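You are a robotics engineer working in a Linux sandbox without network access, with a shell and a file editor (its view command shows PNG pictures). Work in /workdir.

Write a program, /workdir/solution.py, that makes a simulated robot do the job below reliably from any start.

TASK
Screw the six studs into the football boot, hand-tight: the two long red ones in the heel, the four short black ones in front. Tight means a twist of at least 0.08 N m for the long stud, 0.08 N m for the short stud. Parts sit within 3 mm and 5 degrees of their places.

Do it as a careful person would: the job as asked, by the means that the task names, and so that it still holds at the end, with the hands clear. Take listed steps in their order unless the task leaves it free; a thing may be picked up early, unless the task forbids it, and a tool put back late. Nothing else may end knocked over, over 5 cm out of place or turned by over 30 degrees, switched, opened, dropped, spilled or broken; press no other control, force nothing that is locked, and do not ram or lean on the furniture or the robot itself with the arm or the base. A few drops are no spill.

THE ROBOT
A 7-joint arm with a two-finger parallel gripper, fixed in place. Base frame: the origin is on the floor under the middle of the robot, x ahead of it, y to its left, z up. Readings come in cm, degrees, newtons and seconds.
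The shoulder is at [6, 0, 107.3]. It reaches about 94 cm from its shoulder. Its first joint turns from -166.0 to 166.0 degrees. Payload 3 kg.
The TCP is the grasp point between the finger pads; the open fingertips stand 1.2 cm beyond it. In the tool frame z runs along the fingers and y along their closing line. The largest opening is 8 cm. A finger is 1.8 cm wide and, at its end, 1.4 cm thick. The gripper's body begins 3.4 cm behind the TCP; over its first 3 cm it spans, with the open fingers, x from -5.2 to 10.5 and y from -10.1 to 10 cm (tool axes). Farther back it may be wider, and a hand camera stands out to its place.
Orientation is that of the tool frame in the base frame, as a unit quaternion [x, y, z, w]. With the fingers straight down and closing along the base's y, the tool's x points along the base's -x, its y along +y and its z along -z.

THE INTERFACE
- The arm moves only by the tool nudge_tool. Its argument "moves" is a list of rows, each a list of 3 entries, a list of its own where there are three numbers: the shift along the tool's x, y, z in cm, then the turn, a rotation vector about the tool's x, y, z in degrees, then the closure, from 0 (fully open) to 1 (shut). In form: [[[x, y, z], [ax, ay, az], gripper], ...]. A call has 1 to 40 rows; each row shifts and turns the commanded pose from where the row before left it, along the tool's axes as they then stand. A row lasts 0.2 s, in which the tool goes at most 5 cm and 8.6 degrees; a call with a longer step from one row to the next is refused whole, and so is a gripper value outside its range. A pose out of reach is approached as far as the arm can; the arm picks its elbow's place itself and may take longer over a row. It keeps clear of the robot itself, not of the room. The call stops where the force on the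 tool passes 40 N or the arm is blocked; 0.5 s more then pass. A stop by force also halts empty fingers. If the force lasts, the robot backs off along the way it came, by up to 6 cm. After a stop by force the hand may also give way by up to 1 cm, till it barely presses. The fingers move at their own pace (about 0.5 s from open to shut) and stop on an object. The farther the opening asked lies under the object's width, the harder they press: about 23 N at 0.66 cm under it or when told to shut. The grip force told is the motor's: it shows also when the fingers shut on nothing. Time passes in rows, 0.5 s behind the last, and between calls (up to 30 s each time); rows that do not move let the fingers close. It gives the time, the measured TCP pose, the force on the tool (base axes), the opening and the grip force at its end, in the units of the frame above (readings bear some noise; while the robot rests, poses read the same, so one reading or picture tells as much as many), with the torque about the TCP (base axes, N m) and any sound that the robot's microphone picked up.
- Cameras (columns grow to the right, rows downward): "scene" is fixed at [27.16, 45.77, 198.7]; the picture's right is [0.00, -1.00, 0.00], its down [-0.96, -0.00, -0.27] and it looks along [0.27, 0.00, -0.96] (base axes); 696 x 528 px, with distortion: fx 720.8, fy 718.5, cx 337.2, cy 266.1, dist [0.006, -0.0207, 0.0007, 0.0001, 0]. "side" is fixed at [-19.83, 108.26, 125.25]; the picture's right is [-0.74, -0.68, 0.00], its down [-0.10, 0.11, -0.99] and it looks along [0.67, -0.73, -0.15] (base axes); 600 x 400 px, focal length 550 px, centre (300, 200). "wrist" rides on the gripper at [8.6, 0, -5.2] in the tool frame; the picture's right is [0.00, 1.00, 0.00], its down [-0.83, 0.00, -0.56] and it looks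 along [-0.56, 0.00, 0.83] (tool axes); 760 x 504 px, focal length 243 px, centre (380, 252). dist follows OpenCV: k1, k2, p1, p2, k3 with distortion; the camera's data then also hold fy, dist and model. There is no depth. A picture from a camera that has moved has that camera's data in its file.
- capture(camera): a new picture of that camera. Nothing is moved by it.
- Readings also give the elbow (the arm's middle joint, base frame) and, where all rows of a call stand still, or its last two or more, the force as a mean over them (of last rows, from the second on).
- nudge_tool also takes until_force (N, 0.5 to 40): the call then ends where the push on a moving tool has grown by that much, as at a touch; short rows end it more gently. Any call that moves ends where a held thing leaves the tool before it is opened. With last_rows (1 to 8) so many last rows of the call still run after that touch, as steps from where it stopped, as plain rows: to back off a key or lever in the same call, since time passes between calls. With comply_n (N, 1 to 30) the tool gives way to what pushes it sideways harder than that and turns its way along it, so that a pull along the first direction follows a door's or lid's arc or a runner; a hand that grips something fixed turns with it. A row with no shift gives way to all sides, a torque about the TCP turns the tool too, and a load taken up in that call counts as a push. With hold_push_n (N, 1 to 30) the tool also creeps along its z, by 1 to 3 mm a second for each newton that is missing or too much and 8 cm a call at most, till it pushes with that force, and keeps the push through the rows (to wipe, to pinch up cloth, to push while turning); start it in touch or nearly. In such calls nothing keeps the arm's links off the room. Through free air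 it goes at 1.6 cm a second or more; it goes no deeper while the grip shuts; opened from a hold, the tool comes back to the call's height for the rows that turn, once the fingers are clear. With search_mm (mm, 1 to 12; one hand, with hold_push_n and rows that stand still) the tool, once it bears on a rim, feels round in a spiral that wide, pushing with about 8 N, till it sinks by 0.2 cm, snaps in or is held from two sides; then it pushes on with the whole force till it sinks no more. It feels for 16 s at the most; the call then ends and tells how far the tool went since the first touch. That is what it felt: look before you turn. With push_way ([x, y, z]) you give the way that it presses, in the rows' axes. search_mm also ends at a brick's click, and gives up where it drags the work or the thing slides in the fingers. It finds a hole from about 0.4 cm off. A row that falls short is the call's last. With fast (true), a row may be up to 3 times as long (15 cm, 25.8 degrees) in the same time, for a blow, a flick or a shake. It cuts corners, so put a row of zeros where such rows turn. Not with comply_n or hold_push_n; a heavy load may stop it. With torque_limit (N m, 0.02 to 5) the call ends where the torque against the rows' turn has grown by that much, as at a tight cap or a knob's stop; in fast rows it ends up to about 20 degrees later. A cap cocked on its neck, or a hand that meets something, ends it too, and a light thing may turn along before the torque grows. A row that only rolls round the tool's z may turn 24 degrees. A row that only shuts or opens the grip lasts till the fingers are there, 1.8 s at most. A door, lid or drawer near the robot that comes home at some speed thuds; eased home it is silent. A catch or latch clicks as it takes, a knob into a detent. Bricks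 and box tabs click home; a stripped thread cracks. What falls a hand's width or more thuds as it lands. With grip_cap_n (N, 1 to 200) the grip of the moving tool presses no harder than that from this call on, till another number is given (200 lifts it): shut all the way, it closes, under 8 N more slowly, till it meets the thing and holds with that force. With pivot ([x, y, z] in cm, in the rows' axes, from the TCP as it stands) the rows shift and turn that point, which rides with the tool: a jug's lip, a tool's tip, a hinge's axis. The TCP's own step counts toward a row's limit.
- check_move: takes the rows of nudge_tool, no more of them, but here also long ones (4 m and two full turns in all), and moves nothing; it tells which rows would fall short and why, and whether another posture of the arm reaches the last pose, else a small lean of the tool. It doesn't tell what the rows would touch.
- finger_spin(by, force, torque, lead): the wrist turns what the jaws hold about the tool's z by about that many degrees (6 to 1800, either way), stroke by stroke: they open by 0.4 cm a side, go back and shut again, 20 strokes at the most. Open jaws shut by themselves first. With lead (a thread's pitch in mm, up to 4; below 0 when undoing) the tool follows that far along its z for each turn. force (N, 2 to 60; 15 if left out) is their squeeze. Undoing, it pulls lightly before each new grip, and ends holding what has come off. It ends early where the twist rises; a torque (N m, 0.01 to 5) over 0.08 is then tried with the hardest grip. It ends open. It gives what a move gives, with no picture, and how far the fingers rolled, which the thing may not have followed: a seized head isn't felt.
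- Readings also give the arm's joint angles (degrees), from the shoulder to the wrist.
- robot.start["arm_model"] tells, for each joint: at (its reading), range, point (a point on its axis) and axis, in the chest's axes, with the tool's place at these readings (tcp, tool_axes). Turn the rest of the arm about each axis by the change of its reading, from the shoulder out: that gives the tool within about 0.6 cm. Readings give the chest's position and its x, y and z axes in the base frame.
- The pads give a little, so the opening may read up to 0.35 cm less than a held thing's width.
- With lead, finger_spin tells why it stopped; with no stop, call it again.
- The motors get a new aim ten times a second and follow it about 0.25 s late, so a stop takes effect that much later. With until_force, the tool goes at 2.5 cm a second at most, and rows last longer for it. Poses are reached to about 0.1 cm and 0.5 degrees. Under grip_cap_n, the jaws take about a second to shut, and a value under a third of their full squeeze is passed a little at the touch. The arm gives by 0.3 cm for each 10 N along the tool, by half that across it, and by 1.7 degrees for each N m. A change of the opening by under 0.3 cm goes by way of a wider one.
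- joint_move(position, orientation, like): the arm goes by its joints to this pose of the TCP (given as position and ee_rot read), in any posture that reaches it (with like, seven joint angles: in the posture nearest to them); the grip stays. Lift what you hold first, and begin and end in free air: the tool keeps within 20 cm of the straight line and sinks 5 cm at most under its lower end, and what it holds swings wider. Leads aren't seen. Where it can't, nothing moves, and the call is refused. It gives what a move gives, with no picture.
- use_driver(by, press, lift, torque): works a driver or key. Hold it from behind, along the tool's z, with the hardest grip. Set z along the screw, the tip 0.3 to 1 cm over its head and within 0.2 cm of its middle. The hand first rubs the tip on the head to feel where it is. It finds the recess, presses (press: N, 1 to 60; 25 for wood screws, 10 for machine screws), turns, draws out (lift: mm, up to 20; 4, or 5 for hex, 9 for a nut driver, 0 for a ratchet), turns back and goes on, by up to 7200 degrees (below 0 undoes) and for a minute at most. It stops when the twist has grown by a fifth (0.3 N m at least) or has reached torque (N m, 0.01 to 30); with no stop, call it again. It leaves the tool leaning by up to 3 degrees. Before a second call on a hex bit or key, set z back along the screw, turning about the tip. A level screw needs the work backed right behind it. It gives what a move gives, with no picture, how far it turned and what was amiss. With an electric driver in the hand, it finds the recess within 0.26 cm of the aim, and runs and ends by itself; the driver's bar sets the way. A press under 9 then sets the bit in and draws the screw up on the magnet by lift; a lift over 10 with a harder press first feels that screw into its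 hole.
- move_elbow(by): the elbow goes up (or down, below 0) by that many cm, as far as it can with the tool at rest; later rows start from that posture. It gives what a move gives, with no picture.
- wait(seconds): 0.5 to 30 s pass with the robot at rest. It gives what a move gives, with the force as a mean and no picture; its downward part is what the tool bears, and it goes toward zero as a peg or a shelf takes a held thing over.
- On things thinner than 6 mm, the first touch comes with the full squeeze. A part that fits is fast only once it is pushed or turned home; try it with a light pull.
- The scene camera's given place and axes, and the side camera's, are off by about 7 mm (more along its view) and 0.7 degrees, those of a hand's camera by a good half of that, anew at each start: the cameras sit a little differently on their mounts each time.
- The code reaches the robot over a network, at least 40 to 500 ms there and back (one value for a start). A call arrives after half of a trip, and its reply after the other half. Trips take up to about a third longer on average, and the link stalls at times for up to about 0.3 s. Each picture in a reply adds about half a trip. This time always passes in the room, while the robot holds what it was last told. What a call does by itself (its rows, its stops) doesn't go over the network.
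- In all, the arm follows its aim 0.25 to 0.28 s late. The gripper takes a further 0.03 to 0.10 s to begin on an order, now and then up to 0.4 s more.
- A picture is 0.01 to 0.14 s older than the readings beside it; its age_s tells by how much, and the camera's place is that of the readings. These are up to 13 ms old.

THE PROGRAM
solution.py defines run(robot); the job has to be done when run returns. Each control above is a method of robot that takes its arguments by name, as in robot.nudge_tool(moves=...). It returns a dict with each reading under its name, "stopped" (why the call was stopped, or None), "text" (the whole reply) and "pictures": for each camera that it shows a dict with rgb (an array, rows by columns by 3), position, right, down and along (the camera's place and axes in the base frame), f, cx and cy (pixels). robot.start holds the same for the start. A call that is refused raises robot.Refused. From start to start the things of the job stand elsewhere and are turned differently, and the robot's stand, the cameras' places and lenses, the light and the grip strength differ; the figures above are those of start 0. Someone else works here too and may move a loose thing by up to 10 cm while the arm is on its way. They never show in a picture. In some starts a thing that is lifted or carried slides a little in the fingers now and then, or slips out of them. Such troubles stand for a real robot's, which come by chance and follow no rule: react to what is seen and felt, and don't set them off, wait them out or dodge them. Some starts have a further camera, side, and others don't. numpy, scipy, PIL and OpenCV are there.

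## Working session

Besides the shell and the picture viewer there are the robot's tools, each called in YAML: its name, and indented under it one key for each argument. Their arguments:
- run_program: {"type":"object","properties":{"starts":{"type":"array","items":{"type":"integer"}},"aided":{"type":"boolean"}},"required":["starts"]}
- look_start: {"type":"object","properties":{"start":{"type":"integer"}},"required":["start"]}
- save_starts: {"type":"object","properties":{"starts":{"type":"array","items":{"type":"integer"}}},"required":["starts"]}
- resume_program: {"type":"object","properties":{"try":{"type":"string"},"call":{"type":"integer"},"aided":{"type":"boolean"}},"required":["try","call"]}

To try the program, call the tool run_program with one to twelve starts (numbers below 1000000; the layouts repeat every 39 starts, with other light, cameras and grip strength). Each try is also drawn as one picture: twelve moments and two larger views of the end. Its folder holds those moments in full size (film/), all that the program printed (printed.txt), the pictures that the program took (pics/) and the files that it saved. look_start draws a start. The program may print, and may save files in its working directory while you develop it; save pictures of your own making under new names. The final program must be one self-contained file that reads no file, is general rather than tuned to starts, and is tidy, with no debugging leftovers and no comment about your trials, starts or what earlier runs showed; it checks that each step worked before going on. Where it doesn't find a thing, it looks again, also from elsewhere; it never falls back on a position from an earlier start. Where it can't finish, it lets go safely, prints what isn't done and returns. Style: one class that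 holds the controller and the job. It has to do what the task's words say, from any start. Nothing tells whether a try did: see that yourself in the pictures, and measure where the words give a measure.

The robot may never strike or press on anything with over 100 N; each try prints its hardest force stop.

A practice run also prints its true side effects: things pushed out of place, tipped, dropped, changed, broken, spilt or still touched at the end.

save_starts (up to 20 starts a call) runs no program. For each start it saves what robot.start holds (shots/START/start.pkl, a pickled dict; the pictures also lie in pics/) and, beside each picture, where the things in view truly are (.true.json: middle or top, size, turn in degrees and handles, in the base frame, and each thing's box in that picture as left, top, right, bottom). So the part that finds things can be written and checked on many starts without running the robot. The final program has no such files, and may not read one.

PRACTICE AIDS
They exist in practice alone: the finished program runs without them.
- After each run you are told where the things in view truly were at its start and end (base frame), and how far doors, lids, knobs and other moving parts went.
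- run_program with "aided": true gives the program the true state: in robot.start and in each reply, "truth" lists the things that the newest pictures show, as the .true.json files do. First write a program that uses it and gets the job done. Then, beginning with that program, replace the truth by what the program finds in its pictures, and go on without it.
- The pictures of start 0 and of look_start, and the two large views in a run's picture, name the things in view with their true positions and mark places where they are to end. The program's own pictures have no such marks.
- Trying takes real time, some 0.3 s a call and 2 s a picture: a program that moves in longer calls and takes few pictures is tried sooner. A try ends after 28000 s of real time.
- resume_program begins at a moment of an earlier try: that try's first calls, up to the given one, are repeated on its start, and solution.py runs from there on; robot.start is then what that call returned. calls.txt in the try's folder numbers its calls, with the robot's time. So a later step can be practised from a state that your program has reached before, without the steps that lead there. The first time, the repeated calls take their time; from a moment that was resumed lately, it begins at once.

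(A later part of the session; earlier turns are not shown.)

View /workdir/tmp/a.png

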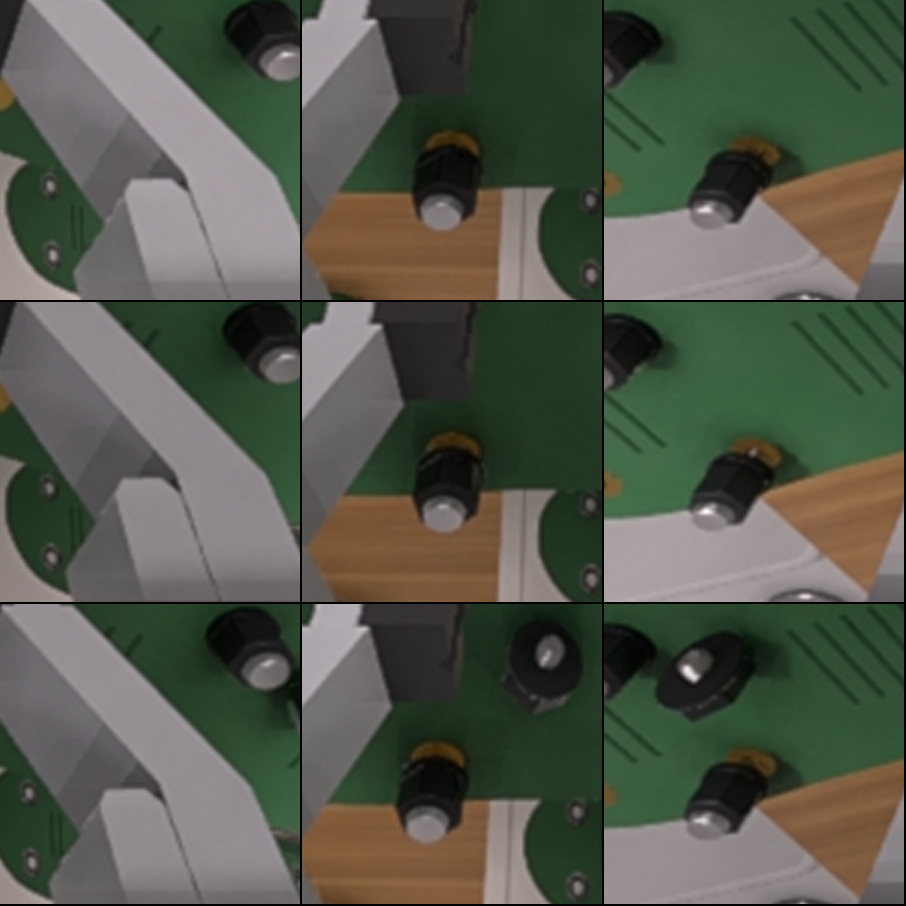

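```bash
cd /workdir && wc -l src/main.py && sed -n 1,420p src/main.py
```

```text
1196 src/main.py
"""Screws six studs hand-tight into the sole of a football boot.

Lengths are in cm, angles in degrees and places in the robot's base frame. A pose is a
place and a 3 x 3 matrix of axes. The hand's attitude is given by yaw (the heading of its
camera side) and tilt (about the closing line; above 0 the camera side is raised).
"""
import itertools
from types import SimpleNamespace as Record

import cv2
import numpy as np
from scipy.optimize import least_squares
from scipy.spatial.transform import Rotation

UP = np.array([0.0, 0.0, 1.0])
STILL = [0.0, 0.0, 0.0]


def unit(v):
    return v / np.maximum(np.linalg.norm(v, axis=-1, keepdims=True), 1e-9)


def heading(angle):
    a = np.radians(angle)
    return np.stack([np.cos(a), np.sin(a), np.zeros_like(a)], -1)


def bearing(v):
    return np.degrees(np.arctan2(v[..., 1], v[..., 0]))


def wrap(angle, period=360):
    return (angle + period / 2) % period - period / 2


def ramp(x, zero, one):
    return np.clip((x - zero) / (one - zero), 0, 1)


def rotation(vector):
    return Rotation.from_rotvec(vector, degrees=True).as_matrix()


def turn_between(a, b):
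    """The rotation vector from axes a to axes b, in a's own frame."""
    return Rotation.from_matrix(np.swapaxes(a, -1, -2) @ b).as_rotvec(degrees=True)


def attitude(yaw, tilt):
    angles = np.stack(np.broadcast_arrays(yaw, 180.0, tilt), -1)
    return Rotation.from_euler("ZXY", angles, degrees=True).as_matrix()


def combinations(*values):
    return [a.ravel().astype(float) for a in np.meshgrid(*values, indexing="ij")]


def circle(radius, z, count=18):
    return radius * heading(np.arange(count) * 360 / count) + z * UP


class StudFitter:
    """Finds the boot and the studs, sets fallen studs up, and screws each one in."""

    # The boot, from the middle of its heel sockets: x toward the toe, y away from the robot.
    SOCKETS = np.array([[0, -2.27], [0, 2.27], [12.36, -2.85], [12.36, 2.94],
                        [18.14, -2.94], [18.14, 2.43]])
    SOCKET_NAMES = ["near heel", "far heel", "near middle", "far middle", "near toe", "far toe"]
    SOLE_HEIGHT = 10.78
    BOOT_PARTS = [(4.0, 0.0, 8.3, 4.25, 4.0, SOLE_HEIGHT),     # x, y, half length, half width,
                  (15.5, -0.1, 7.6, 4.95, 4.4, SOLE_HEIGHT),   # corner radius, height
                  (9.45, -0.1, 13.9, 5.35, 0.1, 1.0)]
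    RACK = (14.5, 1.8, 1.6)         # half length, half width, height
    CARD_SLOPE, CARD_HEIGHT = 0.5, 27.0

    # A stud, from the underside of its flange (the seat): z toward the tip.
    SHANK, FLANGE, FLANGE_RADIUS, CAP = 0.5, 0.18, 0.975, 0.35
    BODY_TOP = {True: 1.53, False: 1.02}    # long, short
    PITCH = 0.1
    PROPPED_TILT = 35.7             # a stud also rests on its shank and its flange's rim

    PAD_MIDDLE, PAD_HALF = 0.35, (0.9, 0.85)
    PAD_OVER_SEAT = 0.38            # pads on the hexagon stay this far from the seat
    GRIP_FORCE = 20.0
    TIGHT_TORQUE = 0.16
    STROKE_OPENING = 2.9
    APPROACH = 3.5

    MAP_CORNER, MAP_SIZE, MAP_SCALE = (-32.0, -24.0), (360, 240), 5.0
    CROP, CROP_SCALE, SUBPIXELS = 52, 12.0, 3

    def __init__(self, robot):
        self.robot = robot
        self.reading = robot.start
        self.width = min(robot.start["opening"], 8.0)
        model, chest = robot.start["arm_model"], np.array(robot.start["chest axes"])
        base = np.array(robot.start["chest position"])
        self.arm = Record(at=np.array(model["at"]), range=np.array(model["range"]),
                          points=base + np.array(model["point"]) @ chest,
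                          axes=unit(np.array(model["axis"]) @ chest),
                          place=self.place, turn=self.turn)
        self.mount = np.zeros(6)    # correction of the hand camera's place and axes
        self.origin = self.yaw = self.sockets = None
        self.card = self.rack = self.free_counter = None
        self.studs = []             # loose studs
        self.held = None
        self.failed_grips = []
        self.standing = {}          # the studs in sockets: their height and their hexagon's heading
        self.done = set()

    # ------------------------------------------------------------------ readings and moves

    @property
    def place(self):
        return np.array(self.reading["position"], float)

    @property
    def turn(self):
        return Rotation.from_quat(self.reading["ee_rot"]).as_matrix()

    @property
    def closure(self):
        return 1 - self.width / 8

    def nudge(self, rows, **options):
        """Runs rows of (shift, turn); tells whether a guard in the options ended them."""
        moves = [[np.asarray(shift, float).tolist(), np.asarray(turn, float).tolist(), self.closure]
                 for shift, turn in rows]
        for i in range(0, len(moves), 40):
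            self.reading = self.robot.nudge_tool(moves=moves[i:i + 40],
                                                 grip_cap_n=self.GRIP_FORCE, **options)
            if self.held and self.reading["opening"] < 0.9:
                self.held = None
                raise RuntimeError("the stud slipped out of the fingers")
            if self.reading["stopped"]:
                if options and "asked" in self.reading["stopped"]:
                    return True
                raise RuntimeError(self.reading["stopped"])
        return False

    def follow(self, places, turns, **options):
        places, turns = np.vstack([self.place, places]), np.concatenate([[self.turn], turns])
        shifts = np.einsum("nij,ni->nj", turns[:-1], np.diff(places, axis=0))
        return self.nudge(zip(shifts, turn_between(turns[:-1], turns[1:])), **options)

    def glide(self, place, turn=None, step=2.0, **options):
        """Goes in a straight line."""
        twist = np.zeros(3) if turn is None else turn_between(self.turn, turn)
        count = int(max(np.linalg.norm(place - self.place) / step, np.linalg.norm(twist) / 8)) + 1
        part = np.arange(1, count + 1)[:, None] / count
        return self.follow(self.place + part * (place - self.place),
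                           self.turn @ rotation(part * twist), **options)

    def settle(self, place, turn, within=0.1):
        for _ in range(3):
            if (np.linalg.norm(place - self.place) < within
                    and np.linalg.norm(turn_between(self.turn, turn)) < 0.7):
                break
            self.glide(place, turn)

    def set_fingers(self, width):
        self.width = width
        if width:
            self.held = None
        self.nudge([(STILL, STILL)])
        return self.reading["opening"]

    def travel(self, place, turn):
        """Goes to a pose in free air, by the lowest way that clears everything."""
        if abs(self.reading["joint angles"][2]) > 25:
            self.reading = self.robot.move_elbow(by=40)
        ends, turns = np.array([self.place, place]), np.array([self.turn] * 2 + [turn] * 2)
        best = None
        for height in (-20, -4, 4, 7, 11, 16):
            raised = np.c_[ends[:, :2], np.maximum(ends[:, 2], self.origin[2] + height)]
            knots = self.postures(np.vstack([ends[0], raised, ends[1]]), turns)[0]
            joints = np.vstack([np.linspace(a, b, 50) for a, b in zip(knots, knots[1:])])
            points, _, places, axes = self.chain(joints)
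            room = np.minimum(self.hand_room(places, axes, self.reading["opening"]).min(0),
                              self.arm_room(points))
            shortfall = max(0, min(1.2, room[0], room[-1]) - 0.15 - room.min())
            if best is None or shortfall < best[0] - 0.05:
                best = shortfall, room.min(), places, axes
            if not shortfall:
                break
        shortfall, room, places, axes = best
        if shortfall and room < -0.5:
            raise RuntimeError("there is no clear way to the next pose")
        places += np.linspace(ends[0] - places[0], ends[1] - places[-1], len(places))
        effort = np.maximum(np.linalg.norm(np.diff(places, axis=0), axis=1) / 3.8,
                            np.linalg.norm(turn_between(axes[:-1], axes[1:]), axis=1) / 7.5)
        effort = np.r_[0, np.cumsum(effort + 1e-6)]
        marks = np.linspace(0, effort[-1], int(effort[-1]) + 2)[1:]
        index = np.interp(marks, effort, np.arange(len(effort)))
        before = np.minimum(index.astype(int), len(effort) - 2)
        part = (index - before)[:, None]
        self.follow(places[before] + part * (places[before + 1] - places[before]),
                    axes[before] @ rotation(part * turn_between(axes[before], axes[before + 1])))
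        if np.linalg.norm(place - self.place) > 1.5:
            raise RuntimeError("the arm fell short of its aim")

    # ------------------------------------------------------------------ reach and clearance

    def chain(self, joints):
        """Joint points, joint axes and tool poses for rows of joint angles."""
        turn, shift = np.tile(np.eye(3), (len(joints), 1, 1)), np.zeros((len(joints), 3))
        points, axes = [], []
        for j in range(7):
            points.append(turn @ self.arm.points[j] + shift)
            axes.append(turn @ self.arm.axes[j])
            step = rotation(axes[j] * (joints[:, j:j + 1] - self.arm.at[j]))
            turn, shift = step @ turn, points[j] + np.einsum("nij,nj->ni", step, shift - points[j])
        return (np.stack(points, 1), np.stack(axes, 1),
                turn @ self.arm.place + shift, turn @ self.arm.turn)

    def postures(self, places, turns):
        """Elbow-up joint angles for poses, and whether they reach them well within limits."""
        joints = np.tile([0.0, 25, 0, 85, 0, 70, 0], (len(places), 1))
        joints[:, 0] = bearing(places - self.arm.points[0])
        joints[:, 6] = joints[:, 0] + 90 - bearing(turns[:, :, 1])
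        low, high = self.arm.range[:6, 0] + 12, self.arm.range[:6, 1] - 12
        low[2:], high[2] = (0, 44, low[4], 18), 0
        for _ in range(20):
            points, axes, place, turn = self.chain(joints)
            miss = np.hstack([places - place, 15 * np.cross(turn, turns, axis=1).sum(2)])
            effect = np.concatenate([np.cross(axes, place[:, None] - points), 30 * axes], 2)
            effect[:, 2] = 0
            normal = effect @ effect.transpose(0, 2, 1) + 2 * np.eye(7)
            joints += np.clip(np.degrees(np.linalg.solve(normal, effect @ miss[..., None])[..., 0]),
                              -20, 20)
            joints[:, :6] = np.clip(joints[:, :6], low, high)
        middle = self.arm.range[6].mean()
        joints[:, 6] = middle + wrap(joints[:, 6] - middle)
        in_range = abs(joints[:, 6] - middle) < self.arm.range[6, 1] - middle - 14
        return joints, in_range & (np.linalg.norm(miss, axis=1) < 0.1)

    def on_boot(self, x, y, z=0.0):
        x, y, z = (np.asarray(v, float)[..., None] for v in (x, y, z))
        return self.origin + x * heading(self.yaw) + y * heading(self.yaw + 90) + z * UP

    @property
    def counter(self):
        return self.origin[2] - self.SOLE_HEIGHT

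    def boot_solids(self):
        return [(self.on_boot(x, y, height - self.SOLE_HEIGHT), self.yaw, length, width, radius)
                for x, y, length, width, radius, height in self.BOOT_PARTS]

    def solids(self, without=None):
        """Upright rounded blocks: middle of the top, yaw, half length, half width, radius."""
        solids = self.boot_solids() + ([self.rack] if self.rack else [])
        solids += [(stud.middle + 1.1 * UP, 0, 1.15, 1.15, 1.15)
                   for stud in self.studs if stud is not without]
        return solids + [(self.sockets[k] + (self.BODY_TOP[k < 2] + self.CAP) * UP, 0, 1, 1, 1)
                         for k in self.standing]

    def gap(self, points, without=None):
        """The distance of points from the counter, the leaflet and all solids."""
        x, y, z = np.moveaxis(points, -1, 0).astype(np.float32)
        height = z - self.counter
        (ex, ey, _), (nx, ny, _) = self.card
        face = ((ex - x) * nx + (ey - y) * ny + self.CARD_SLOPE * height) / np.hypot(1, self.CARD_SLOPE)
        gap = np.minimum(height, np.maximum(face, height - self.CARD_HEIGHT))
        for top, yaw, length, width, radius in self.solids(without):
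            (cx, cy, cz), (c, s, _) = top.tolist(), heading(float(yaw)).tolist()
            along = np.maximum(abs((x - cx) * c + (y - cy) * s) - (length - radius), 0)
            across = np.maximum(abs((y - cy) * c - (x - cx) * s) - (width - radius), 0)
            side, over = np.sqrt(along ** 2 + across ** 2) - radius, z - cz
            gap = np.minimum(gap, np.sqrt(np.maximum(side, 0) ** 2 + np.maximum(over, 0) ** 2)
                             + np.minimum(np.maximum(side, over), 0))
        return gap

    def hand_room(self, places, turns, opening, without=None):
        """The clearance of the fingers with their load, and of the rest of the hand."""
        def block(xs, ys, zs, radius):
            x, y, z = combinations(xs, ys, zs)
            return np.c_[x, y, z, np.full(len(x), radius)]

        inner, both, edges = opening / 2, np.array([[-1], [1]]), (-0.9, 0, 0.9)
        fingers = [block(edges, both * (inner + np.array([0, 0.7, 1.4])), (1.2, 0.4), 0.1),
                   block(edges, both * (inner + np.array([0.2, 1.5])), [-0.5], 0.2),
                   block((-1, 1), both * (inner + np.array([0.6, 2.1])), (-1.5, -2.6), 0.3)]
        if self.held:
            fingers.append([np.r_[self.held.middle, 1.0]])
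        rest = [block((-2.2, 0, 2.2), np.linspace(-10.1, 10.1, 13), [-3.4], 0.5),
                block((-2.2, 2.2), np.linspace(-10.1, 10.1, 9), (-7, -10.5), 0.5),
                block((-5.2, -3.7), (-1.8, 0, 1.8), (-4.4, -6.2, -8), 0.5),
                block([0], (0, -4.6), (-13, -16), 5.0), block([0], [0], (-19, -23), 5.4)]
        rest += [block([x], (-1.4, 0, 1.4), [z], 0.7)
                 for x, z in ((9.3, -4.8), (10.6, -6.6), (8.7, -8), (7.1, -6.1), (5, -8.5))]
        return np.array([(self.gap(places[:, None] + balls[:, :3] @ turns.transpose(0, 2, 1), without)
                          - balls[:, 3]).min(1) for balls in map(np.vstack, (fingers, rest))])

    def arm_room(self, points):
        part = np.linspace(0, 1, 5)[:, None]
        return self.gap((1 - part) * points[:, 3:4] + part * points[:, 4:5]).min(1) - 7.5

    def rate(self, places, turns, opening, without=None, approach=None):
        """Costs of poses for tight room, a stretched arm and a long way; infinite if impossible."""
        fingers, rest = self.hand_room(places, turns, opening, without)
        cost = np.where((fingers > 0) & (rest > 0),
                        0.7 * ramp(fingers, 0.25, 0) + 1.5 * ramp(rest, 1.5, 0), np.inf)
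        for part in (0,) if approach is None else (0, 1):
            ok = np.flatnonzero(np.isfinite(cost))
            if not len(ok):
                break
            there = (places + part * approach if part else places)[ok]
            joints, reached = self.postures(there, turns[ok])
            reached &= self.arm_room(self.chain(joints)[0]) > 0
            if part:
                for step in (there, (there + places[ok]) / 2):
                    reached &= self.hand_room(step, turns[ok], opening, without).min(0) > 0
            way = abs(joints - self.reading["joint angles"])[:, 3:].max(1)
            cost[ok] += np.where(reached, 0.4 * ramp(joints[:, 3], 65, 44)
                                 + 0.5 * ramp(joints[:, 5], 40, 18) + way / 600, np.inf)
        return cost

    # ------------------------------------------------------------------ pictures

    def make_view(self, picture):
        """A picture without distortion, with soft maps of its colours."""
        lens = np.array([[picture["f"], 0, picture["cx"] - 0.5],
                         [0, picture.get("fy", picture["f"]), picture["cy"] - 0.5], [0, 0, 1]])
        rgb = np.ascontiguousarray(picture["rgb"])
        if picture.get("dist") is not None:
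            rgb = cv2.undistort(rgb, lens, np.asarray(picture["dist"], float))
        rgb = rgb.astype(np.float32)
        logs = np.log(cv2.GaussianBlur(rgb, (0, 0), 0.6) + 6)
        view = Record(rgb=rgb, lens=lens, redness=logs[..., 0] - logs[..., 1],
                      blueness=logs[..., 2] - logs[..., 1],
                      told_eye=np.array(picture["position"], float),
                      told_axes=np.array([picture["right"], picture["down"], picture["along"]], float),
                      place=self.place, turn=self.turn, opening=self.reading["opening"])
        return self.aim_view(view, np.zeros(6))

    @staticmethod
    def aim_view(view, mount):
        view.eye = view.told_eye + mount[:3] @ view.told_axes
        view.axes = rotation(mount[3:]).T @ view.told_axes
        view.matrix = view.lens @ view.axes
        return view

    def look(self):
        picture = self.robot.capture(camera="wrist")["pictures"]["wrist"]
        return self.aim_view(self.make_view(picture), self.mount)

    @staticmethod
    def project(view, points):
        pixels = (points - view.eye) @ view.matrix.T
        return pixels[..., :2] / np.maximum(pixels[..., 2:], 1e-2)

    @staticmethod
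    def on_level(view, pixels, z):
        rays = np.c_[pixels, np.ones(len(pixels))] @ np.linalg.inv(view.matrix).T
        return view.eye + rays * (z - view.eye[2]) / np.minimum(rays[:, 2:], -1e-3)

    def blank_out(self, mask, view, points):
        pixels = np.clip(self.project(view, points), -5000, 5000)
        cv2.fillConvexPoly(mask, cv2.convexHull(np.rint(pixels).astype(np.int32)), 0)

    def past_hand(self, view):
        """The pixels of a hand camera's view that the hand does not cover."""
        mask = np.ones(view.redness.shape, np.float32)
        inner = view.opening / 2 - 0.06
        for side in (-1, 1):
            pad = np.c_[tuple(combinations((-1, 1), (inner, inner + 1.6), (-0.6, 1.3)))]
            root = np.c_[tuple(combinations((-1.2, 1.2), (inner, inner + 2.9), [-3.4]))]
            self.blank_out(mask, view, view.place + (np.vstack([pad, root]) * (1, side, 1)) @ view.turn.T)
        mask[int(self.project(view, view.place + view.turn @ (2.4, 0, -3.0))[1]):] = 0
        return mask

    def view_pose(self, target, yaw, tilt, distance):
        """The possible pose nearest to the wished one from which the camera sees target."""
        dyaw, dtilt, scale, side = combinations(np.arange(-60, 61, 15), np.arange(-30, 31, 10),
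                                                (0.8, 1, 1.25), (0, 0.3))
        turns = attitude(yaw + dyaw, tilt + dtilt)
        sight = unit(np.c_[-0.56 + side, 0 * side, 0.83 + 0 * side]) * distance * scale[:, None]
        places = target - np.einsum("nij,nj->ni", turns, sight + (8.6, 0, -5.2))
        cost = (self.rate(places, turns, self.width) + abs(dyaw) / 25 + abs(dtilt) / 12
                + 4 * abs(scale - 1) + 2 * side)
        if not np.isfinite(cost.min()):
            raise RuntimeError("there is no pose to look from")
        return places[cost.argmin()], turns[cost.argmin()]

    def look_at(self, x, y, z, yaw, tilt, distance):
        """Looks at a place on the boot's map; yaw 0 is from the robot's side."""
        self.travel(*self.view_pose(self.on_boot(x, y, z), self.yaw - 90 + yaw, tilt, distance))
        return self.look()

    # ------------------------------------------------------------------ the boot

    def rings(self, view, z):
        """Middles and radii of the round gaps in green areas, taken to lie at height z."""
        green = ((view.redness < -0.18) & (view.blueness < -0.1)).astype(np.uint8)
        contours, tree = cv2.findContours(green, cv2.RETR_CCOMP, cv2.CHAIN_APPROX_NONE)
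        found = []
        for contour, links in zip(contours, tree[0] if contours else []):
            area = cv2.contourArea(contour)
            if links[3] >= 0 and 15 < area < 4000 and area > 0.8 * cv2.contourArea(cv2.convexHull(contour)):
                edge = self.on_level(view, contour[:, 0], z)[:, :2]
                m = cv2.moments((100 * (edge - edge[0])).astype(np.float32))
                if m["m00"]:
                    found.append([*(edge[0] + np.array([m["m10"], m["m01"]]) / m["m00"] / 100),
                                  np.sqrt(m["m00"] / np.pi) / 100])
        return np.reshape(found, (-1, 3))

    def match_boot(self, view):
        """Finds the pattern of sockets; its size in the picture tells the sole's height."""
        rings = self.rings(view, view.eye[2] - 1)
        spots, pattern = (rings[:, :2] - view.eye[:2]) @ (1, 1j), self.SOCKETS @ (1, 1j)
        best = 0
        for (i, j), (a, b) in itertools.product(itertools.permutations(range(len(spots)), 2),
                                                ((0, 5), (1, 4), (0, 3), (1, 2))):
            scale = (spots[j] - spots[i]) / (pattern[b] - pattern[a])
            if not all(0.6 * abs(scale) < rings[k, 2] < 1.1 * abs(scale) for k in (i, j)):
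                continue
            miss = abs((spots[i] + scale * (pattern - pattern[a]))[:, None] - spots) / abs(scale)
            hit = miss.min(1) < 0.4
            if hit.sum() < 5:
                continue
```

```bash
cd /workdir && sed -n 420,820p src/main.py
```

```text
                continue
            terms, seen = np.c_[pattern[hit], np.ones(hit.sum())], spots[miss.argmin(1)[hit]]
            scale, shift = np.linalg.lstsq(terms, seen, rcond=None)[0]
            score = hit.sum() - abs(terms @ (scale, shift) - seen).mean() / abs(scale)
            if score > best:
                best = score
                self.origin = view.eye + np.array([shift.real, shift.imag, -1]) / abs(scale)
                self.yaw = np.angle(scale, deg=True)
                self.sockets = self.on_boot(*self.SOCKETS.T)
                self.card = self.on_boot(0, 5.5), heading(self.yaw + 90)
        return best > 0

    def swing_to(self, place, turn):
        """A move by the joints into the elbow-up posture."""
        like = self.postures(place[None], turn[None])[0][0]
        self.reading = self.robot.joint_move(position=place.tolist(), like=like.tolist(),
                                             orientation=Rotation.from_matrix(turn).as_quat().tolist())

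    def find_boot(self):
        pictures = self.robot.start["pictures"]
        if any(self.match_boot(self.make_view(pictures[name])) for name in ("scene", "wrist")):
            return
        shoulder, height = self.arm.points[0], self.place[2]
        toward = bearing(np.array(pictures["scene"]["along"]))
        for azimuth in np.clip(toward + np.array([-50, 0, 50, 25, -25]), -100, 100):
            try:
                self.swing_to(shoulder + 42 * heading(azimuth) + (height - shoulder[2]) * UP,
                              attitude(azimuth + 180, 0))
            except self.robot.Refused:
                continue
            for name in ("scene", "wrist"):
                if self.match_boot(self.make_view(self.robot.capture(camera=name)["pictures"][name])):
                    return
        raise RuntimeError("the boot was not found")

    def calibrate(self, views):
        """Fits the hand camera's mount and the sockets' places to the rings in all views."""
        seen = []
        for view in views:
            clear = self.past_hand(view)
            for x, y, radius in self.rings(view, self.origin[2]):
                ring = np.array([x, y, self.origin[2]])
                miss = np.linalg.norm(self.sockets - ring, axis=1)
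                rim = np.rint(self.project(view, ring + circle(1.0, 0))).astype(int)
                rim = np.clip(rim, 0, np.array(clear.shape[::-1]) - 1)
                if miss.min() < 2 and 0.6 < radius < 1 and clear[rim[:, 1], rim[:, 0]].all():
                    seen.append((view, miss.argmin(), self.project(view, ring)))
        if np.bincount([k for _, k, _ in seen], minlength=6).min() < 3:
            return False

        def misses(x):
            for view in views:
                self.aim_view(view, x[:6])
            sockets = np.c_[x[7:].reshape(6, 2), np.full(6, x[6])]
            pixels = [self.project(view, sockets[k]) - pixel for view, k, pixel in seen]
            return np.r_[np.ravel(pixels) / 0.2, x[:6] / 0.6]

        x = least_squares(misses, np.r_[self.mount, self.origin[2], self.sockets[:, :2].ravel()],
                          x_scale="jac", loss="soft_l1", f_scale=2).x
        error = np.median(abs(misses(x)))
        self.mount, self.sockets = x[:6], np.c_[x[7:].reshape(6, 2), np.full(6, x[6])]
        self.origin = self.sockets[:2].mean(0)
        self.yaw = bearing(self.sockets[2:4].mean(0) - self.origin)
        return error < 2

    def measure_boot(self):
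        """Looks at the boot from many sides; returns the views."""
        place, turn = self.view_pose(self.on_boot(9, -3), self.yaw - 90, 0, 35)
        try:
            self.swing_to(place, turn)
        except self.robot.Refused:
            self.travel(place, turn)
        views = [self.look_at(9, -3, 0, 0, 0, 26)]
        self.match_boot(views[0])
        for wishes in ([(6, 0, 0, -90, 10, 20), (6, 0, 0, -45, -20, 19), (9, 0, 0, 0, 22, 17),
                        (12, 0, 0, 45, -20, 19), (12, 0, 0, 90, 10, 20)],
                       [(9, 0, 0, 60, 15, 25), (9, 0, 0, 0, -20, 22), (9, 0, 0, -60, 15, 25)]):
            views += [self.look_at(*wish) for wish in wishes]
            if self.calibrate(views):
                return views
        raise RuntimeError("the sockets could not be measured")

    # ------------------------------------------------------------------ the counter

    def map_point(self, column, row, height=0.0):
        return self.on_boot(self.MAP_CORNER[0] + column / self.MAP_SCALE,
                            self.MAP_CORNER[1] + row / self.MAP_SCALE, height - self.SOLE_HEIGHT)

    def colour_layers(self, view):
        """Red, grey, dark grey, wood, and the wood's brightness against its surroundings."""
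        light = view.rgb.mean(2) + 6
        red = ramp(view.redness, 0.5, 0.8)
        grey = ramp(view.blueness, -0.27, -0.13) * (1 - red) * ramp(view.redness, -0.3, -0.15)
        wood = (1 - grey) * (1 - red) * ramp(view.redness, 0, 0.12)
        usual = cv2.blur(wood * light + 0.1, (91, 91)) / cv2.blur(wood + 1e-3, (91, 91))
        contrast = wood * np.clip(np.log(light / usual), -0.25, 0.25)
        return np.dstack([red, grey, grey * ramp(light / usual, 0.95, 0.65), wood, contrast,
                          np.ones_like(red)]).astype(np.float32)

    def survey(self, views):
        """Maps the leaflet, the rack, the free counter and the loose studs."""
        open_views, low_views = [], []
        for view in views:
            layers, mask = self.colour_layers(view), self.past_hand(view)
            open_views.append(layers * mask[..., None])
            for top, yaw, length, width, radius in self.boot_solids():
                x, y = combinations((radius - length, length - radius), (radius - width, width - radius))
                rim = (top + x[:, None] * heading(yaw) + y[:, None] * heading(yaw + 90))[:, None]
                rim = (rim + circle(radius + 0.15, 0)).reshape(-1, 3)
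                self.blank_out(mask, view, np.vstack([rim, rim - (top[2] - self.counter) * UP]))
            low_views.append(layers * mask[..., None])

        def top_view(height):
            corner, total = self.map_point(0, 0, height), 0
            steps = self.map_point(1, 0, height) - corner, self.map_point(0, 1, height) - corner
            for view, layers in zip(views, open_views if height > self.SOLE_HEIGHT else low_views):
                total = total + cv2.warpPerspective(
                    layers, view.matrix @ np.column_stack([*steps, corner - view.eye]), self.MAP_SIZE,
                    flags=cv2.INTER_LINEAR | cv2.WARP_INVERSE_MAP)
            return total

        ground = top_view(0)
        wood = ground[..., 3] > 0.6 * ground[..., 5] + 0.1
        self.find_card(~wood & (ground[..., 5] > 0.5))
        self.find_rack(top_view(self.RACK[2]))
        self.free_counter = cv2.distanceTransform(np.pad(wood, 1).astype(np.uint8),
                                                  cv2.DIST_L2, 3)[1:-1, 1:-1] / self.MAP_SCALE
        self.find_studs({height: top_view(height) for height in (0.9, 1.4, 1.9, 2.4, self.SOLE_HEIGHT + 1)})

    def find_card(self, covered):
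        """The leaflet's foot is where the wood ends behind the free counter beside the heel."""
        scale, (x0, y0) = self.MAP_SCALE, self.MAP_CORNER
        run = int(3 * scale)
        solid = cv2.erode(covered.astype(np.uint8), np.ones((run, 1)), anchor=(0, 0))
        solid[:int((-3 - y0) * scale)], solid[-1] = 0, 1
        columns = np.arange(int((-21 - x0) * scale), int((-6 - x0) * scale))
        rows = solid[:, columns].argmax(0)
        half = len(columns) // 2
        slope = np.clip(np.median(rows[-half:] - rows[:half]) / (len(columns) - half), -0.4, 0.4)
        foot = self.map_point(0, np.percentile(rows - slope * columns, 30))
        self.card = foot, heading(self.yaw + 90 + np.degrees(np.arctan(slope)))

    def find_rack(self, layers):
        """The rack is a bar of wood that is lighter than the wood around it."""
        contrast = layers[..., 4] / np.maximum(layers[..., 5], 1)
        length, width, height = self.RACK
        reach = int((length + 2) * self.MAP_SCALE)
        rows, columns = np.mgrid[-reach:reach + 1, -reach:reach + 1] / self.MAP_SCALE
        best = -np.inf
        for angle in np.arange(-40, 40.1, 1.0):
            c, s, _ = heading(angle)
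            outside = np.maximum(abs(columns * c + rows * s) - length, abs(rows * c - columns * s) - width)
            edges = ((abs(outside) < 0.8) * -np.sign(outside)).astype(np.float32)
            score = cv2.filter2D(contrast, -1, edges, borderType=cv2.BORDER_CONSTANT)
            _, peak, _, (column, row) = cv2.minMaxLoc(score)
            if peak > best:
                best = peak
                self.rack = self.map_point(column, row, height), self.yaw + angle, length + 0.1, width + 0.05, 0.1

    def find_studs(self, levels):
        """A stud is a spot of its colour that all views put at the same place."""
        distance = np.hypot(*np.mgrid[-10:11, -10:11]) / self.MAP_SCALE
        spots = []
        for height, layers in levels.items():
            core, whole, around = (cv2.filter2D(layers, -1, (inside / inside.sum()).astype(np.float32))
                                   for inside in (distance < 0.7, distance < 1.0,
                                                  (distance > 1.4) & (distance < 2.0)))
            enough = ramp(core[..., 5], 0.6, 1.6)
            core, whole, around = (a / np.maximum(a[..., 5:], 0.2) for a in (core, whole, around))
            scores = {True: (whole[..., 0] * 1.3 - around[..., 0]) * enough,
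                      False: (core[..., 1] - 0.8 * around[..., 1] - whole[..., 0])
                      * ramp(whole[..., 2], 0.05, 0.25) * enough}
            for long, score in scores.items():
                peaks = (score > 0.55) & (score >= cv2.dilate(score, np.ones((9, 9))))
                spots += [Record(middle=self.map_point(column, row, height), long=long,
                                 score=score[row, column]) for row, column in zip(*np.nonzero(peaks))]
        self.studs, found = [], []
        for spot in sorted(spots, key=lambda spot: -spot.score):
            below = spot.middle - 1.5 * UP
            on_sole = spot.middle[2] > self.origin[2]
            if (self.gap(spot.middle) > 0.2 and (not on_sole or self.gap(below) < 0)
                    and all(np.linalg.norm((spot.middle - other.middle)[:2]) > 1.6 for other in found)):
                found.append(spot)
        self.studs = found

    def look_around(self, thorough=False):
        """Views of the counter before and beside the boot; thorough ones also from elsewhere."""
        wishes = [(27, -6, -10, 20, 12, 27), (9, -9, -10, 0, 15, 27), (-11, -5, -10, -20, 12, 27)]
        if thorough:
            wishes += [(-8, 4, -10, -80, 10, 28), (9, 5, -10, 0, 35, 36), (27, 4, -10, 80, 10, 28)]
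        views = []
        for wish in wishes:
            try:
                views.append(self.look_at(*wish))
            except RuntimeError as trouble:
                print("A view is left out:", trouble)
        return views

    # ------------------------------------------------------------------ the pose of a stud

    def stud_points(self, long):
        top = self.BODY_TOP[long]
        return np.vstack([circle(0.28, -self.SHANK), circle(0.28, 0),
                          circle(self.FLANGE_RADIUS, 0), circle(self.FLANGE_RADIUS, self.FLANGE),
                          circle(0.915, self.FLANGE, 6), circle(0.915, top, 6),
                          circle(0.53, top), circle(0.53, top + 0.27), circle(0.35, top + self.CAP)])

    def stud_middle(self, long):
        return UP * (self.BODY_TOP[long] + 0.15) / 2

    def close_up(self, view, middle):
        """The view as a camera turned toward middle would have it, at a fixed scale."""
        size, along = self.CROP, unit(middle - view.eye)
        right = unit(np.cross(view.axes[1], along))
        focal = self.CROP_SCALE * np.linalg.norm(middle - view.eye)
        matrix = (np.array([[focal, 0, (size - 1) / 2], [0, focal, (size - 1) / 2], [0, 0, 1]])
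                  @ np.array([right, np.cross(along, right), along]))
        warp = matrix @ np.linalg.inv(view.matrix)
        zoom = focal / view.lens[0, 0]
        layers = np.dstack([view.rgb, view.redness, view.blueness, self.past_hand(view)])
        if zoom < 0.8:
            layers = cv2.GaussianBlur(layers, (0, 0), 0.4 / zoom)
        layers = cv2.warpPerspective(layers, warp, (size, size))
        rgb, redness, blueness = layers[..., :3], layers[..., 3], layers[..., 4]
        clear = (layers[..., 5:] > 0.9).astype(np.float32)
        radius = np.hypot(*(np.mgrid[:size, :size] - (size - 1) / 2)) / self.CROP_SCALE
        rim = clear[..., 0] * (radius > 1.65)
        if rim.sum() < 50:
            raise RuntimeError("the stud is out of sight")
        light = rgb.mean(2) + 1
        usual = np.percentile(light[rim > 0], 60)
        red = ramp(redness, 0.5, 0.85)
        tint = min(np.percentile(blueness[rim > 0], 35), -0.25)
        stud = np.maximum(red, ramp(blueness / tint, 0.85, 0.3))
        _, patches = cv2.connectedComponents(((stud > 0.5) & (red < 0.5) & (light > usual)).astype(np.uint8))
        pale = (patches > 0) & np.isin(patches, patches[radius > 1.9])
        clear[cv2.dilate(pale.astype(np.uint8), np.ones((4, 4))) > 0] = 0
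        rgb = rgb * np.minimum(1, 1.05 * usual / light)[..., None] / (0.6 * usual)
        core = (stud > 0.8) & (radius < 1.2) & (clear[..., 0] > 0)
        body = np.percentile(rgb.mean(2)[core], 35) if core.any() else 0.6
        metal = stud * (1 - red) * ramp(rgb.mean(2) - body, 0.15, 0.85)
        kinds = np.dstack([stud, red, metal]).astype(np.float32)
        return Record(eye=view.eye, matrix=matrix, rgb=rgb.astype(np.float32), kinds=kinds, clear=clear,
                      body=body, radius=radius, clutter=self.fill_in(kinds, rim * clear[..., 0], 4),
                      blur=max(0.7, 0.75 * zoom))

    @staticmethod
    def fill_in(image, known, sigma):
        known = known.astype(np.float32) + 1e-5
        return (cv2.GaussianBlur(image * known[..., None], (0, 0), sigma)
                / cv2.GaussianBlur(known, (0, 0), sigma)[..., None])

    def draw_stud(self, crop, stud, middle, turn):
        """Labels: 0 nothing, 1 shank, 2 cap, 3 and 4 flange, 5 the hexagon's top, 6 to 11 its sides."""
        seat = middle - turn @ self.stud_middle(stud.long)
        eye, top = (crop.eye - seat) @ turn, self.BODY_TOP[stud.long]
        pixels = self.project(crop, stud.points @ turn.T + seat)
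        pixels = np.rint(((pixels + 0.5) * self.SUBPIXELS - 0.5) * 16).astype(np.int32)
        sides = np.flatnonzero(heading(np.arange(30.0, 360, 60)) @ eye > 0.8)
        parts = [[(pixels[:36], 1)],
                 [(pixels[36:72], 3), (pixels[54:72] if eye[2] > 0.1 else pixels[36:54], 4)],
                 [(pixels[[72 + k, 72 + (k + 1) % 6, 78 + k, 78 + (k + 1) % 6]], 6 + int(k)) for k in sides]
                 + [(pixels[78:84], 5)] * bool(eye[2] > top),
                 [(pixels[84:], 2)]]
        nearest = np.searchsorted([0, self.FLANGE, top], eye[2])
        labels = np.zeros((self.CROP * self.SUBPIXELS,) * 2, np.uint8)
        for i in sorted(range(4), key=lambda i: -abs(i - nearest)):
            for outline, label in parts[i]:
                cv2.fillConvexPoly(labels, cv2.convexHull(outline), label, 8, 4)
        return labels

    def paint(self, crop, labels, palette):
        image = cv2.resize(np.take(palette, labels, 0), (self.CROP,) * 2, interpolation=cv2.INTER_AREA)
        return cv2.GaussianBlur(image, (0, 0), crop.blur)

    def fit_colours(self, crop, stud, labels):
        """The colours of the drawn faces, and the background, that explain the close-up best.
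        On a black stud only the shank and the cap may be bright."""
        cover = self.paint(crop, labels, np.eye(12, dtype=np.float32))
        behind = self.fill_in(crop.rgb, cv2.erode((cover[..., 0] > 0.97) * crop.clear[..., 0], np.ones((2, 2))), 2)
        faces = (cover[..., 1:] * crop.clear).reshape(-1, 11)
        rest = ((crop.rgb - cover[..., :1] * behind) * crop.clear).reshape(-1, 3)
        body = faces[:, 2:].sum(1) ** 2
        plain = body @ rest / (body.sum() + 1e-3)
        palette = np.zeros((12, 4), np.float32)
        palette[0, 3] = 1
        palette[1:, :3] = plain + np.linalg.solve(faces.T @ faces + 0.5 * np.eye(11),
                                                  faces.T @ (rest - faces.sum(1)[:, None] * plain))
        if not stud.long:
            light = palette[1:, :3].mean(1) - crop.body
            palette[1:, :3] += (light.clip([0.15, 0.5] + [-0.5] * 9, [2, 2] + [0.25] * 9) - light)[:, None]
        return palette, behind

    def mismatch(self, crops, stud, middle, turn, colours=None):
        """Differences between the close-ups and the drawn stud: in kinds of colour alone, or,
        with colours (one entry for each close-up; None fits them anew), in the pictures too."""
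        kinds = np.zeros((12, 4), np.float32)
        kinds[0, 3], kinds[1:, 0], kinds[3:, 1] = 1, 1, stud.long
        kinds[1:3, 2] = (0.4, 0.7) if stud.long else (0.65, 0.9)
        parts = []
        for i, crop in enumerate(crops):
            labels = self.draw_stud(crop, stud, middle, turn)
            drawn = self.paint(crop, labels, kinds)
            parts.append(0.35 * (drawn[..., :3] + drawn[..., 3:] * crop.clutter - crop.kinds) * crop.clear)
            if colours:
                palette, behind = colours[i] or self.fit_colours(crop, stud, labels)
                drawn = self.paint(crop, labels, palette)
                miss = (drawn[..., :3] + drawn[..., 3:] * behind - crop.rgb) * crop.clear
                parts.append(miss / np.sqrt(1 + 4 * miss ** 2))
        return np.ravel(parts)

    def refine(self, crops, stud, middle, turn, steps, exact=True, rounds=3, stiffness=0.0):
        """Improves a pose by multiples of steps (rows of shift and rotation vector);
        stiffness ties it to the pose given. Returns the cost and the pose."""
        def pose(x):
            return middle + x @ steps[:, :3], rotation(x @ steps[:, 3:]) @ turn

        def misses(x):
            return np.r_[self.mismatch(crops, stud, *pose(x), colours), stiffness * x]

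        x, colours = np.zeros(len(steps)), None
        for _ in range(rounds):
            if exact:
                colours = [self.fit_colours(crop, stud, self.draw_stud(crop, stud, *pose(x))) for crop in crops]
            now = misses(x)
            cost = now @ now
            slopes = np.array([misses(x + d) - misses(x - d) for d in np.eye(len(x))]) / 2
            normal = slopes @ slopes.T
            normal += (0.01 * np.trace(normal) / len(x) + 1e-6) * np.eye(len(x))
            step, start = -np.linalg.solve(normal, slopes @ now), x
            for factor in (0.5, 1, 2, 4):
                trial = np.sum(misses(start + factor * step) ** 2)
                if trial < cost:
                    x, cost = start + factor * step, trial
            if abs(x - start).max() < 0.15:
                break
        return cost, *pose(x)

    def polish(self, crops, stud, middle, turn, upright):
        """Finds how the hexagon is turned, and refines the pose on the pictures' own colours."""
        for _ in range(2):
            spins = [turn @ rotation(angle * UP) for angle in np.arange(-30, 30, 7.5)]
            turn = min(spins, key=lambda t: np.sum(self.mismatch(crops, stud, middle, t, [None] * len(crops)) ** 2))
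            steps = np.diag([0.04] * 3 + [3.0] * 3)[[0, 1, 2, 5] if upright else slice(6)]
            cost, middle, turn = self.refine(crops, stud, middle, turn, steps)
        return cost, middle, turn

    def likeness(self, crop, stud):
        """How well the stud's colour fills its drawn outline and stands out from the rest."""
        inside = self.paint(crop, self.draw_stud(crop, stud, stud.middle, stud.turn),
                            (np.arange(12) > 2).astype(np.float32)) * crop.clear[..., 0]
        colour = crop.kinds[..., 1] if stud.long else crop.kinds[..., 0] - crop.kinds[..., 1]
        around = (crop.radius > 1.5) * (crop.radius < 1.9) * crop.clear[..., 0]
        return ((colour * inside).sum() / (inside.sum() + 5)
                - 0.7 * (colour * around).sum() / (around.sum() + 5))

    def fit_pose(self, views, stud):
        """Sets the stud's pose from views of it, trying all ways in which it may rest."""
        stud.points, middle = self.stud_points(stud.long), stud.middle
        for _ in range(3):
            normal, target = 0.02 * np.eye(3), 0.02 * middle
            for crop in (self.close_up(view, middle) for view in views):
                own = (crop.kinds - crop.clutter)[..., int(stud.long)]
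                m = cv2.moments((np.maximum(own, 0) * crop.clear[..., 0] * (crop.radius < 1.7) + 1e-6).astype(np.float32))
                ray = unit(np.linalg.solve(crop.matrix, [m["m10"], m["m01"], m["m00"]]))
                across = np.eye(3) - np.outer(ray, ray)
                normal, target = normal + across, target + across @ crop.eye
            middle = np.linalg.solve(normal, target)
        if np.linalg.norm(middle - stud.middle) > 3:
            raise RuntimeError("the stud is not where it was")
        crops = [self.close_up(view, middle) for view in views]
        turns = [Rotation.from_euler("ZY", (azimuth, tilt), degrees=True).as_matrix()
                 for tilt, count in ((36, 10), (68, 12), (100, 18), (126, 12), (152, 8), (180, 1))
                 for azimuth in np.arange(count) * 360 / count]
        seeds = []
        for turn in sorted(turns, key=lambda t: np.sum(self.mismatch(crops, stud, middle, t) ** 2)):
            if len(seeds) < 4 and all(turn[:, 2] @ seed[:, 2] < 0.7 for seed in seeds):
                seeds.append(turn)
        shifts = 0.06 * np.eye(6)[:3]
        rough = [self.refine(crops, stud, middle, np.eye(3), shifts, exact=False, rounds=4)]
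        rough += [self.refine(crops, stud, middle, turn, np.vstack([shifts, np.c_[np.zeros((2, 3)), 5 * turn.T[:2]]]),
                              exact=False, rounds=4) for turn in seeds]
        best = self.polish(crops, stud, *rough[0][1:], upright=True)
        best, least = (0.88 * best[0], *best[1:]), min(fit[0] for fit in rough)
        for cost, middle, turn in rough[1:]:
            if cost < 1.5 * least and turn[2, 2] < 0.98:
                best = min(best, self.polish(crops, stud, middle, turn, upright=False), key=lambda fit: fit[0])
        _, stud.middle, stud.turn = best
        if min(self.likeness(crop, stud) for crop in crops) < 0.3:
            raise RuntimeError("the stud is not where it was")

    def inspect(self, stud):
        """Looks at a stud closely from two sides and finds its pose."""
        yaw, tilt, distance = combinations(np.arange(0, 360, 15), (-24, -12, 0, 12, 24), (6.5, 9, 12, 15))
        turns = attitude(yaw, tilt)
        places = stud.middle - turns[:, :, 2] * distance[:, None]
        eyes = places + turns @ (8.6, 0, -5.2)
        sights = unit(eyes - stud.middle)
        line = stud.middle + sights[:, None] * np.array([1.5, 3, 5, 7, 9, 11, 13])[:, None]
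        wish = (distance / 4 + 3 * ramp(self.gap(line, stud).min(1), 1.3, 0.5)
                + abs(np.degrees(np.arccos(sights[:, 2])) - 38) / 20)
```

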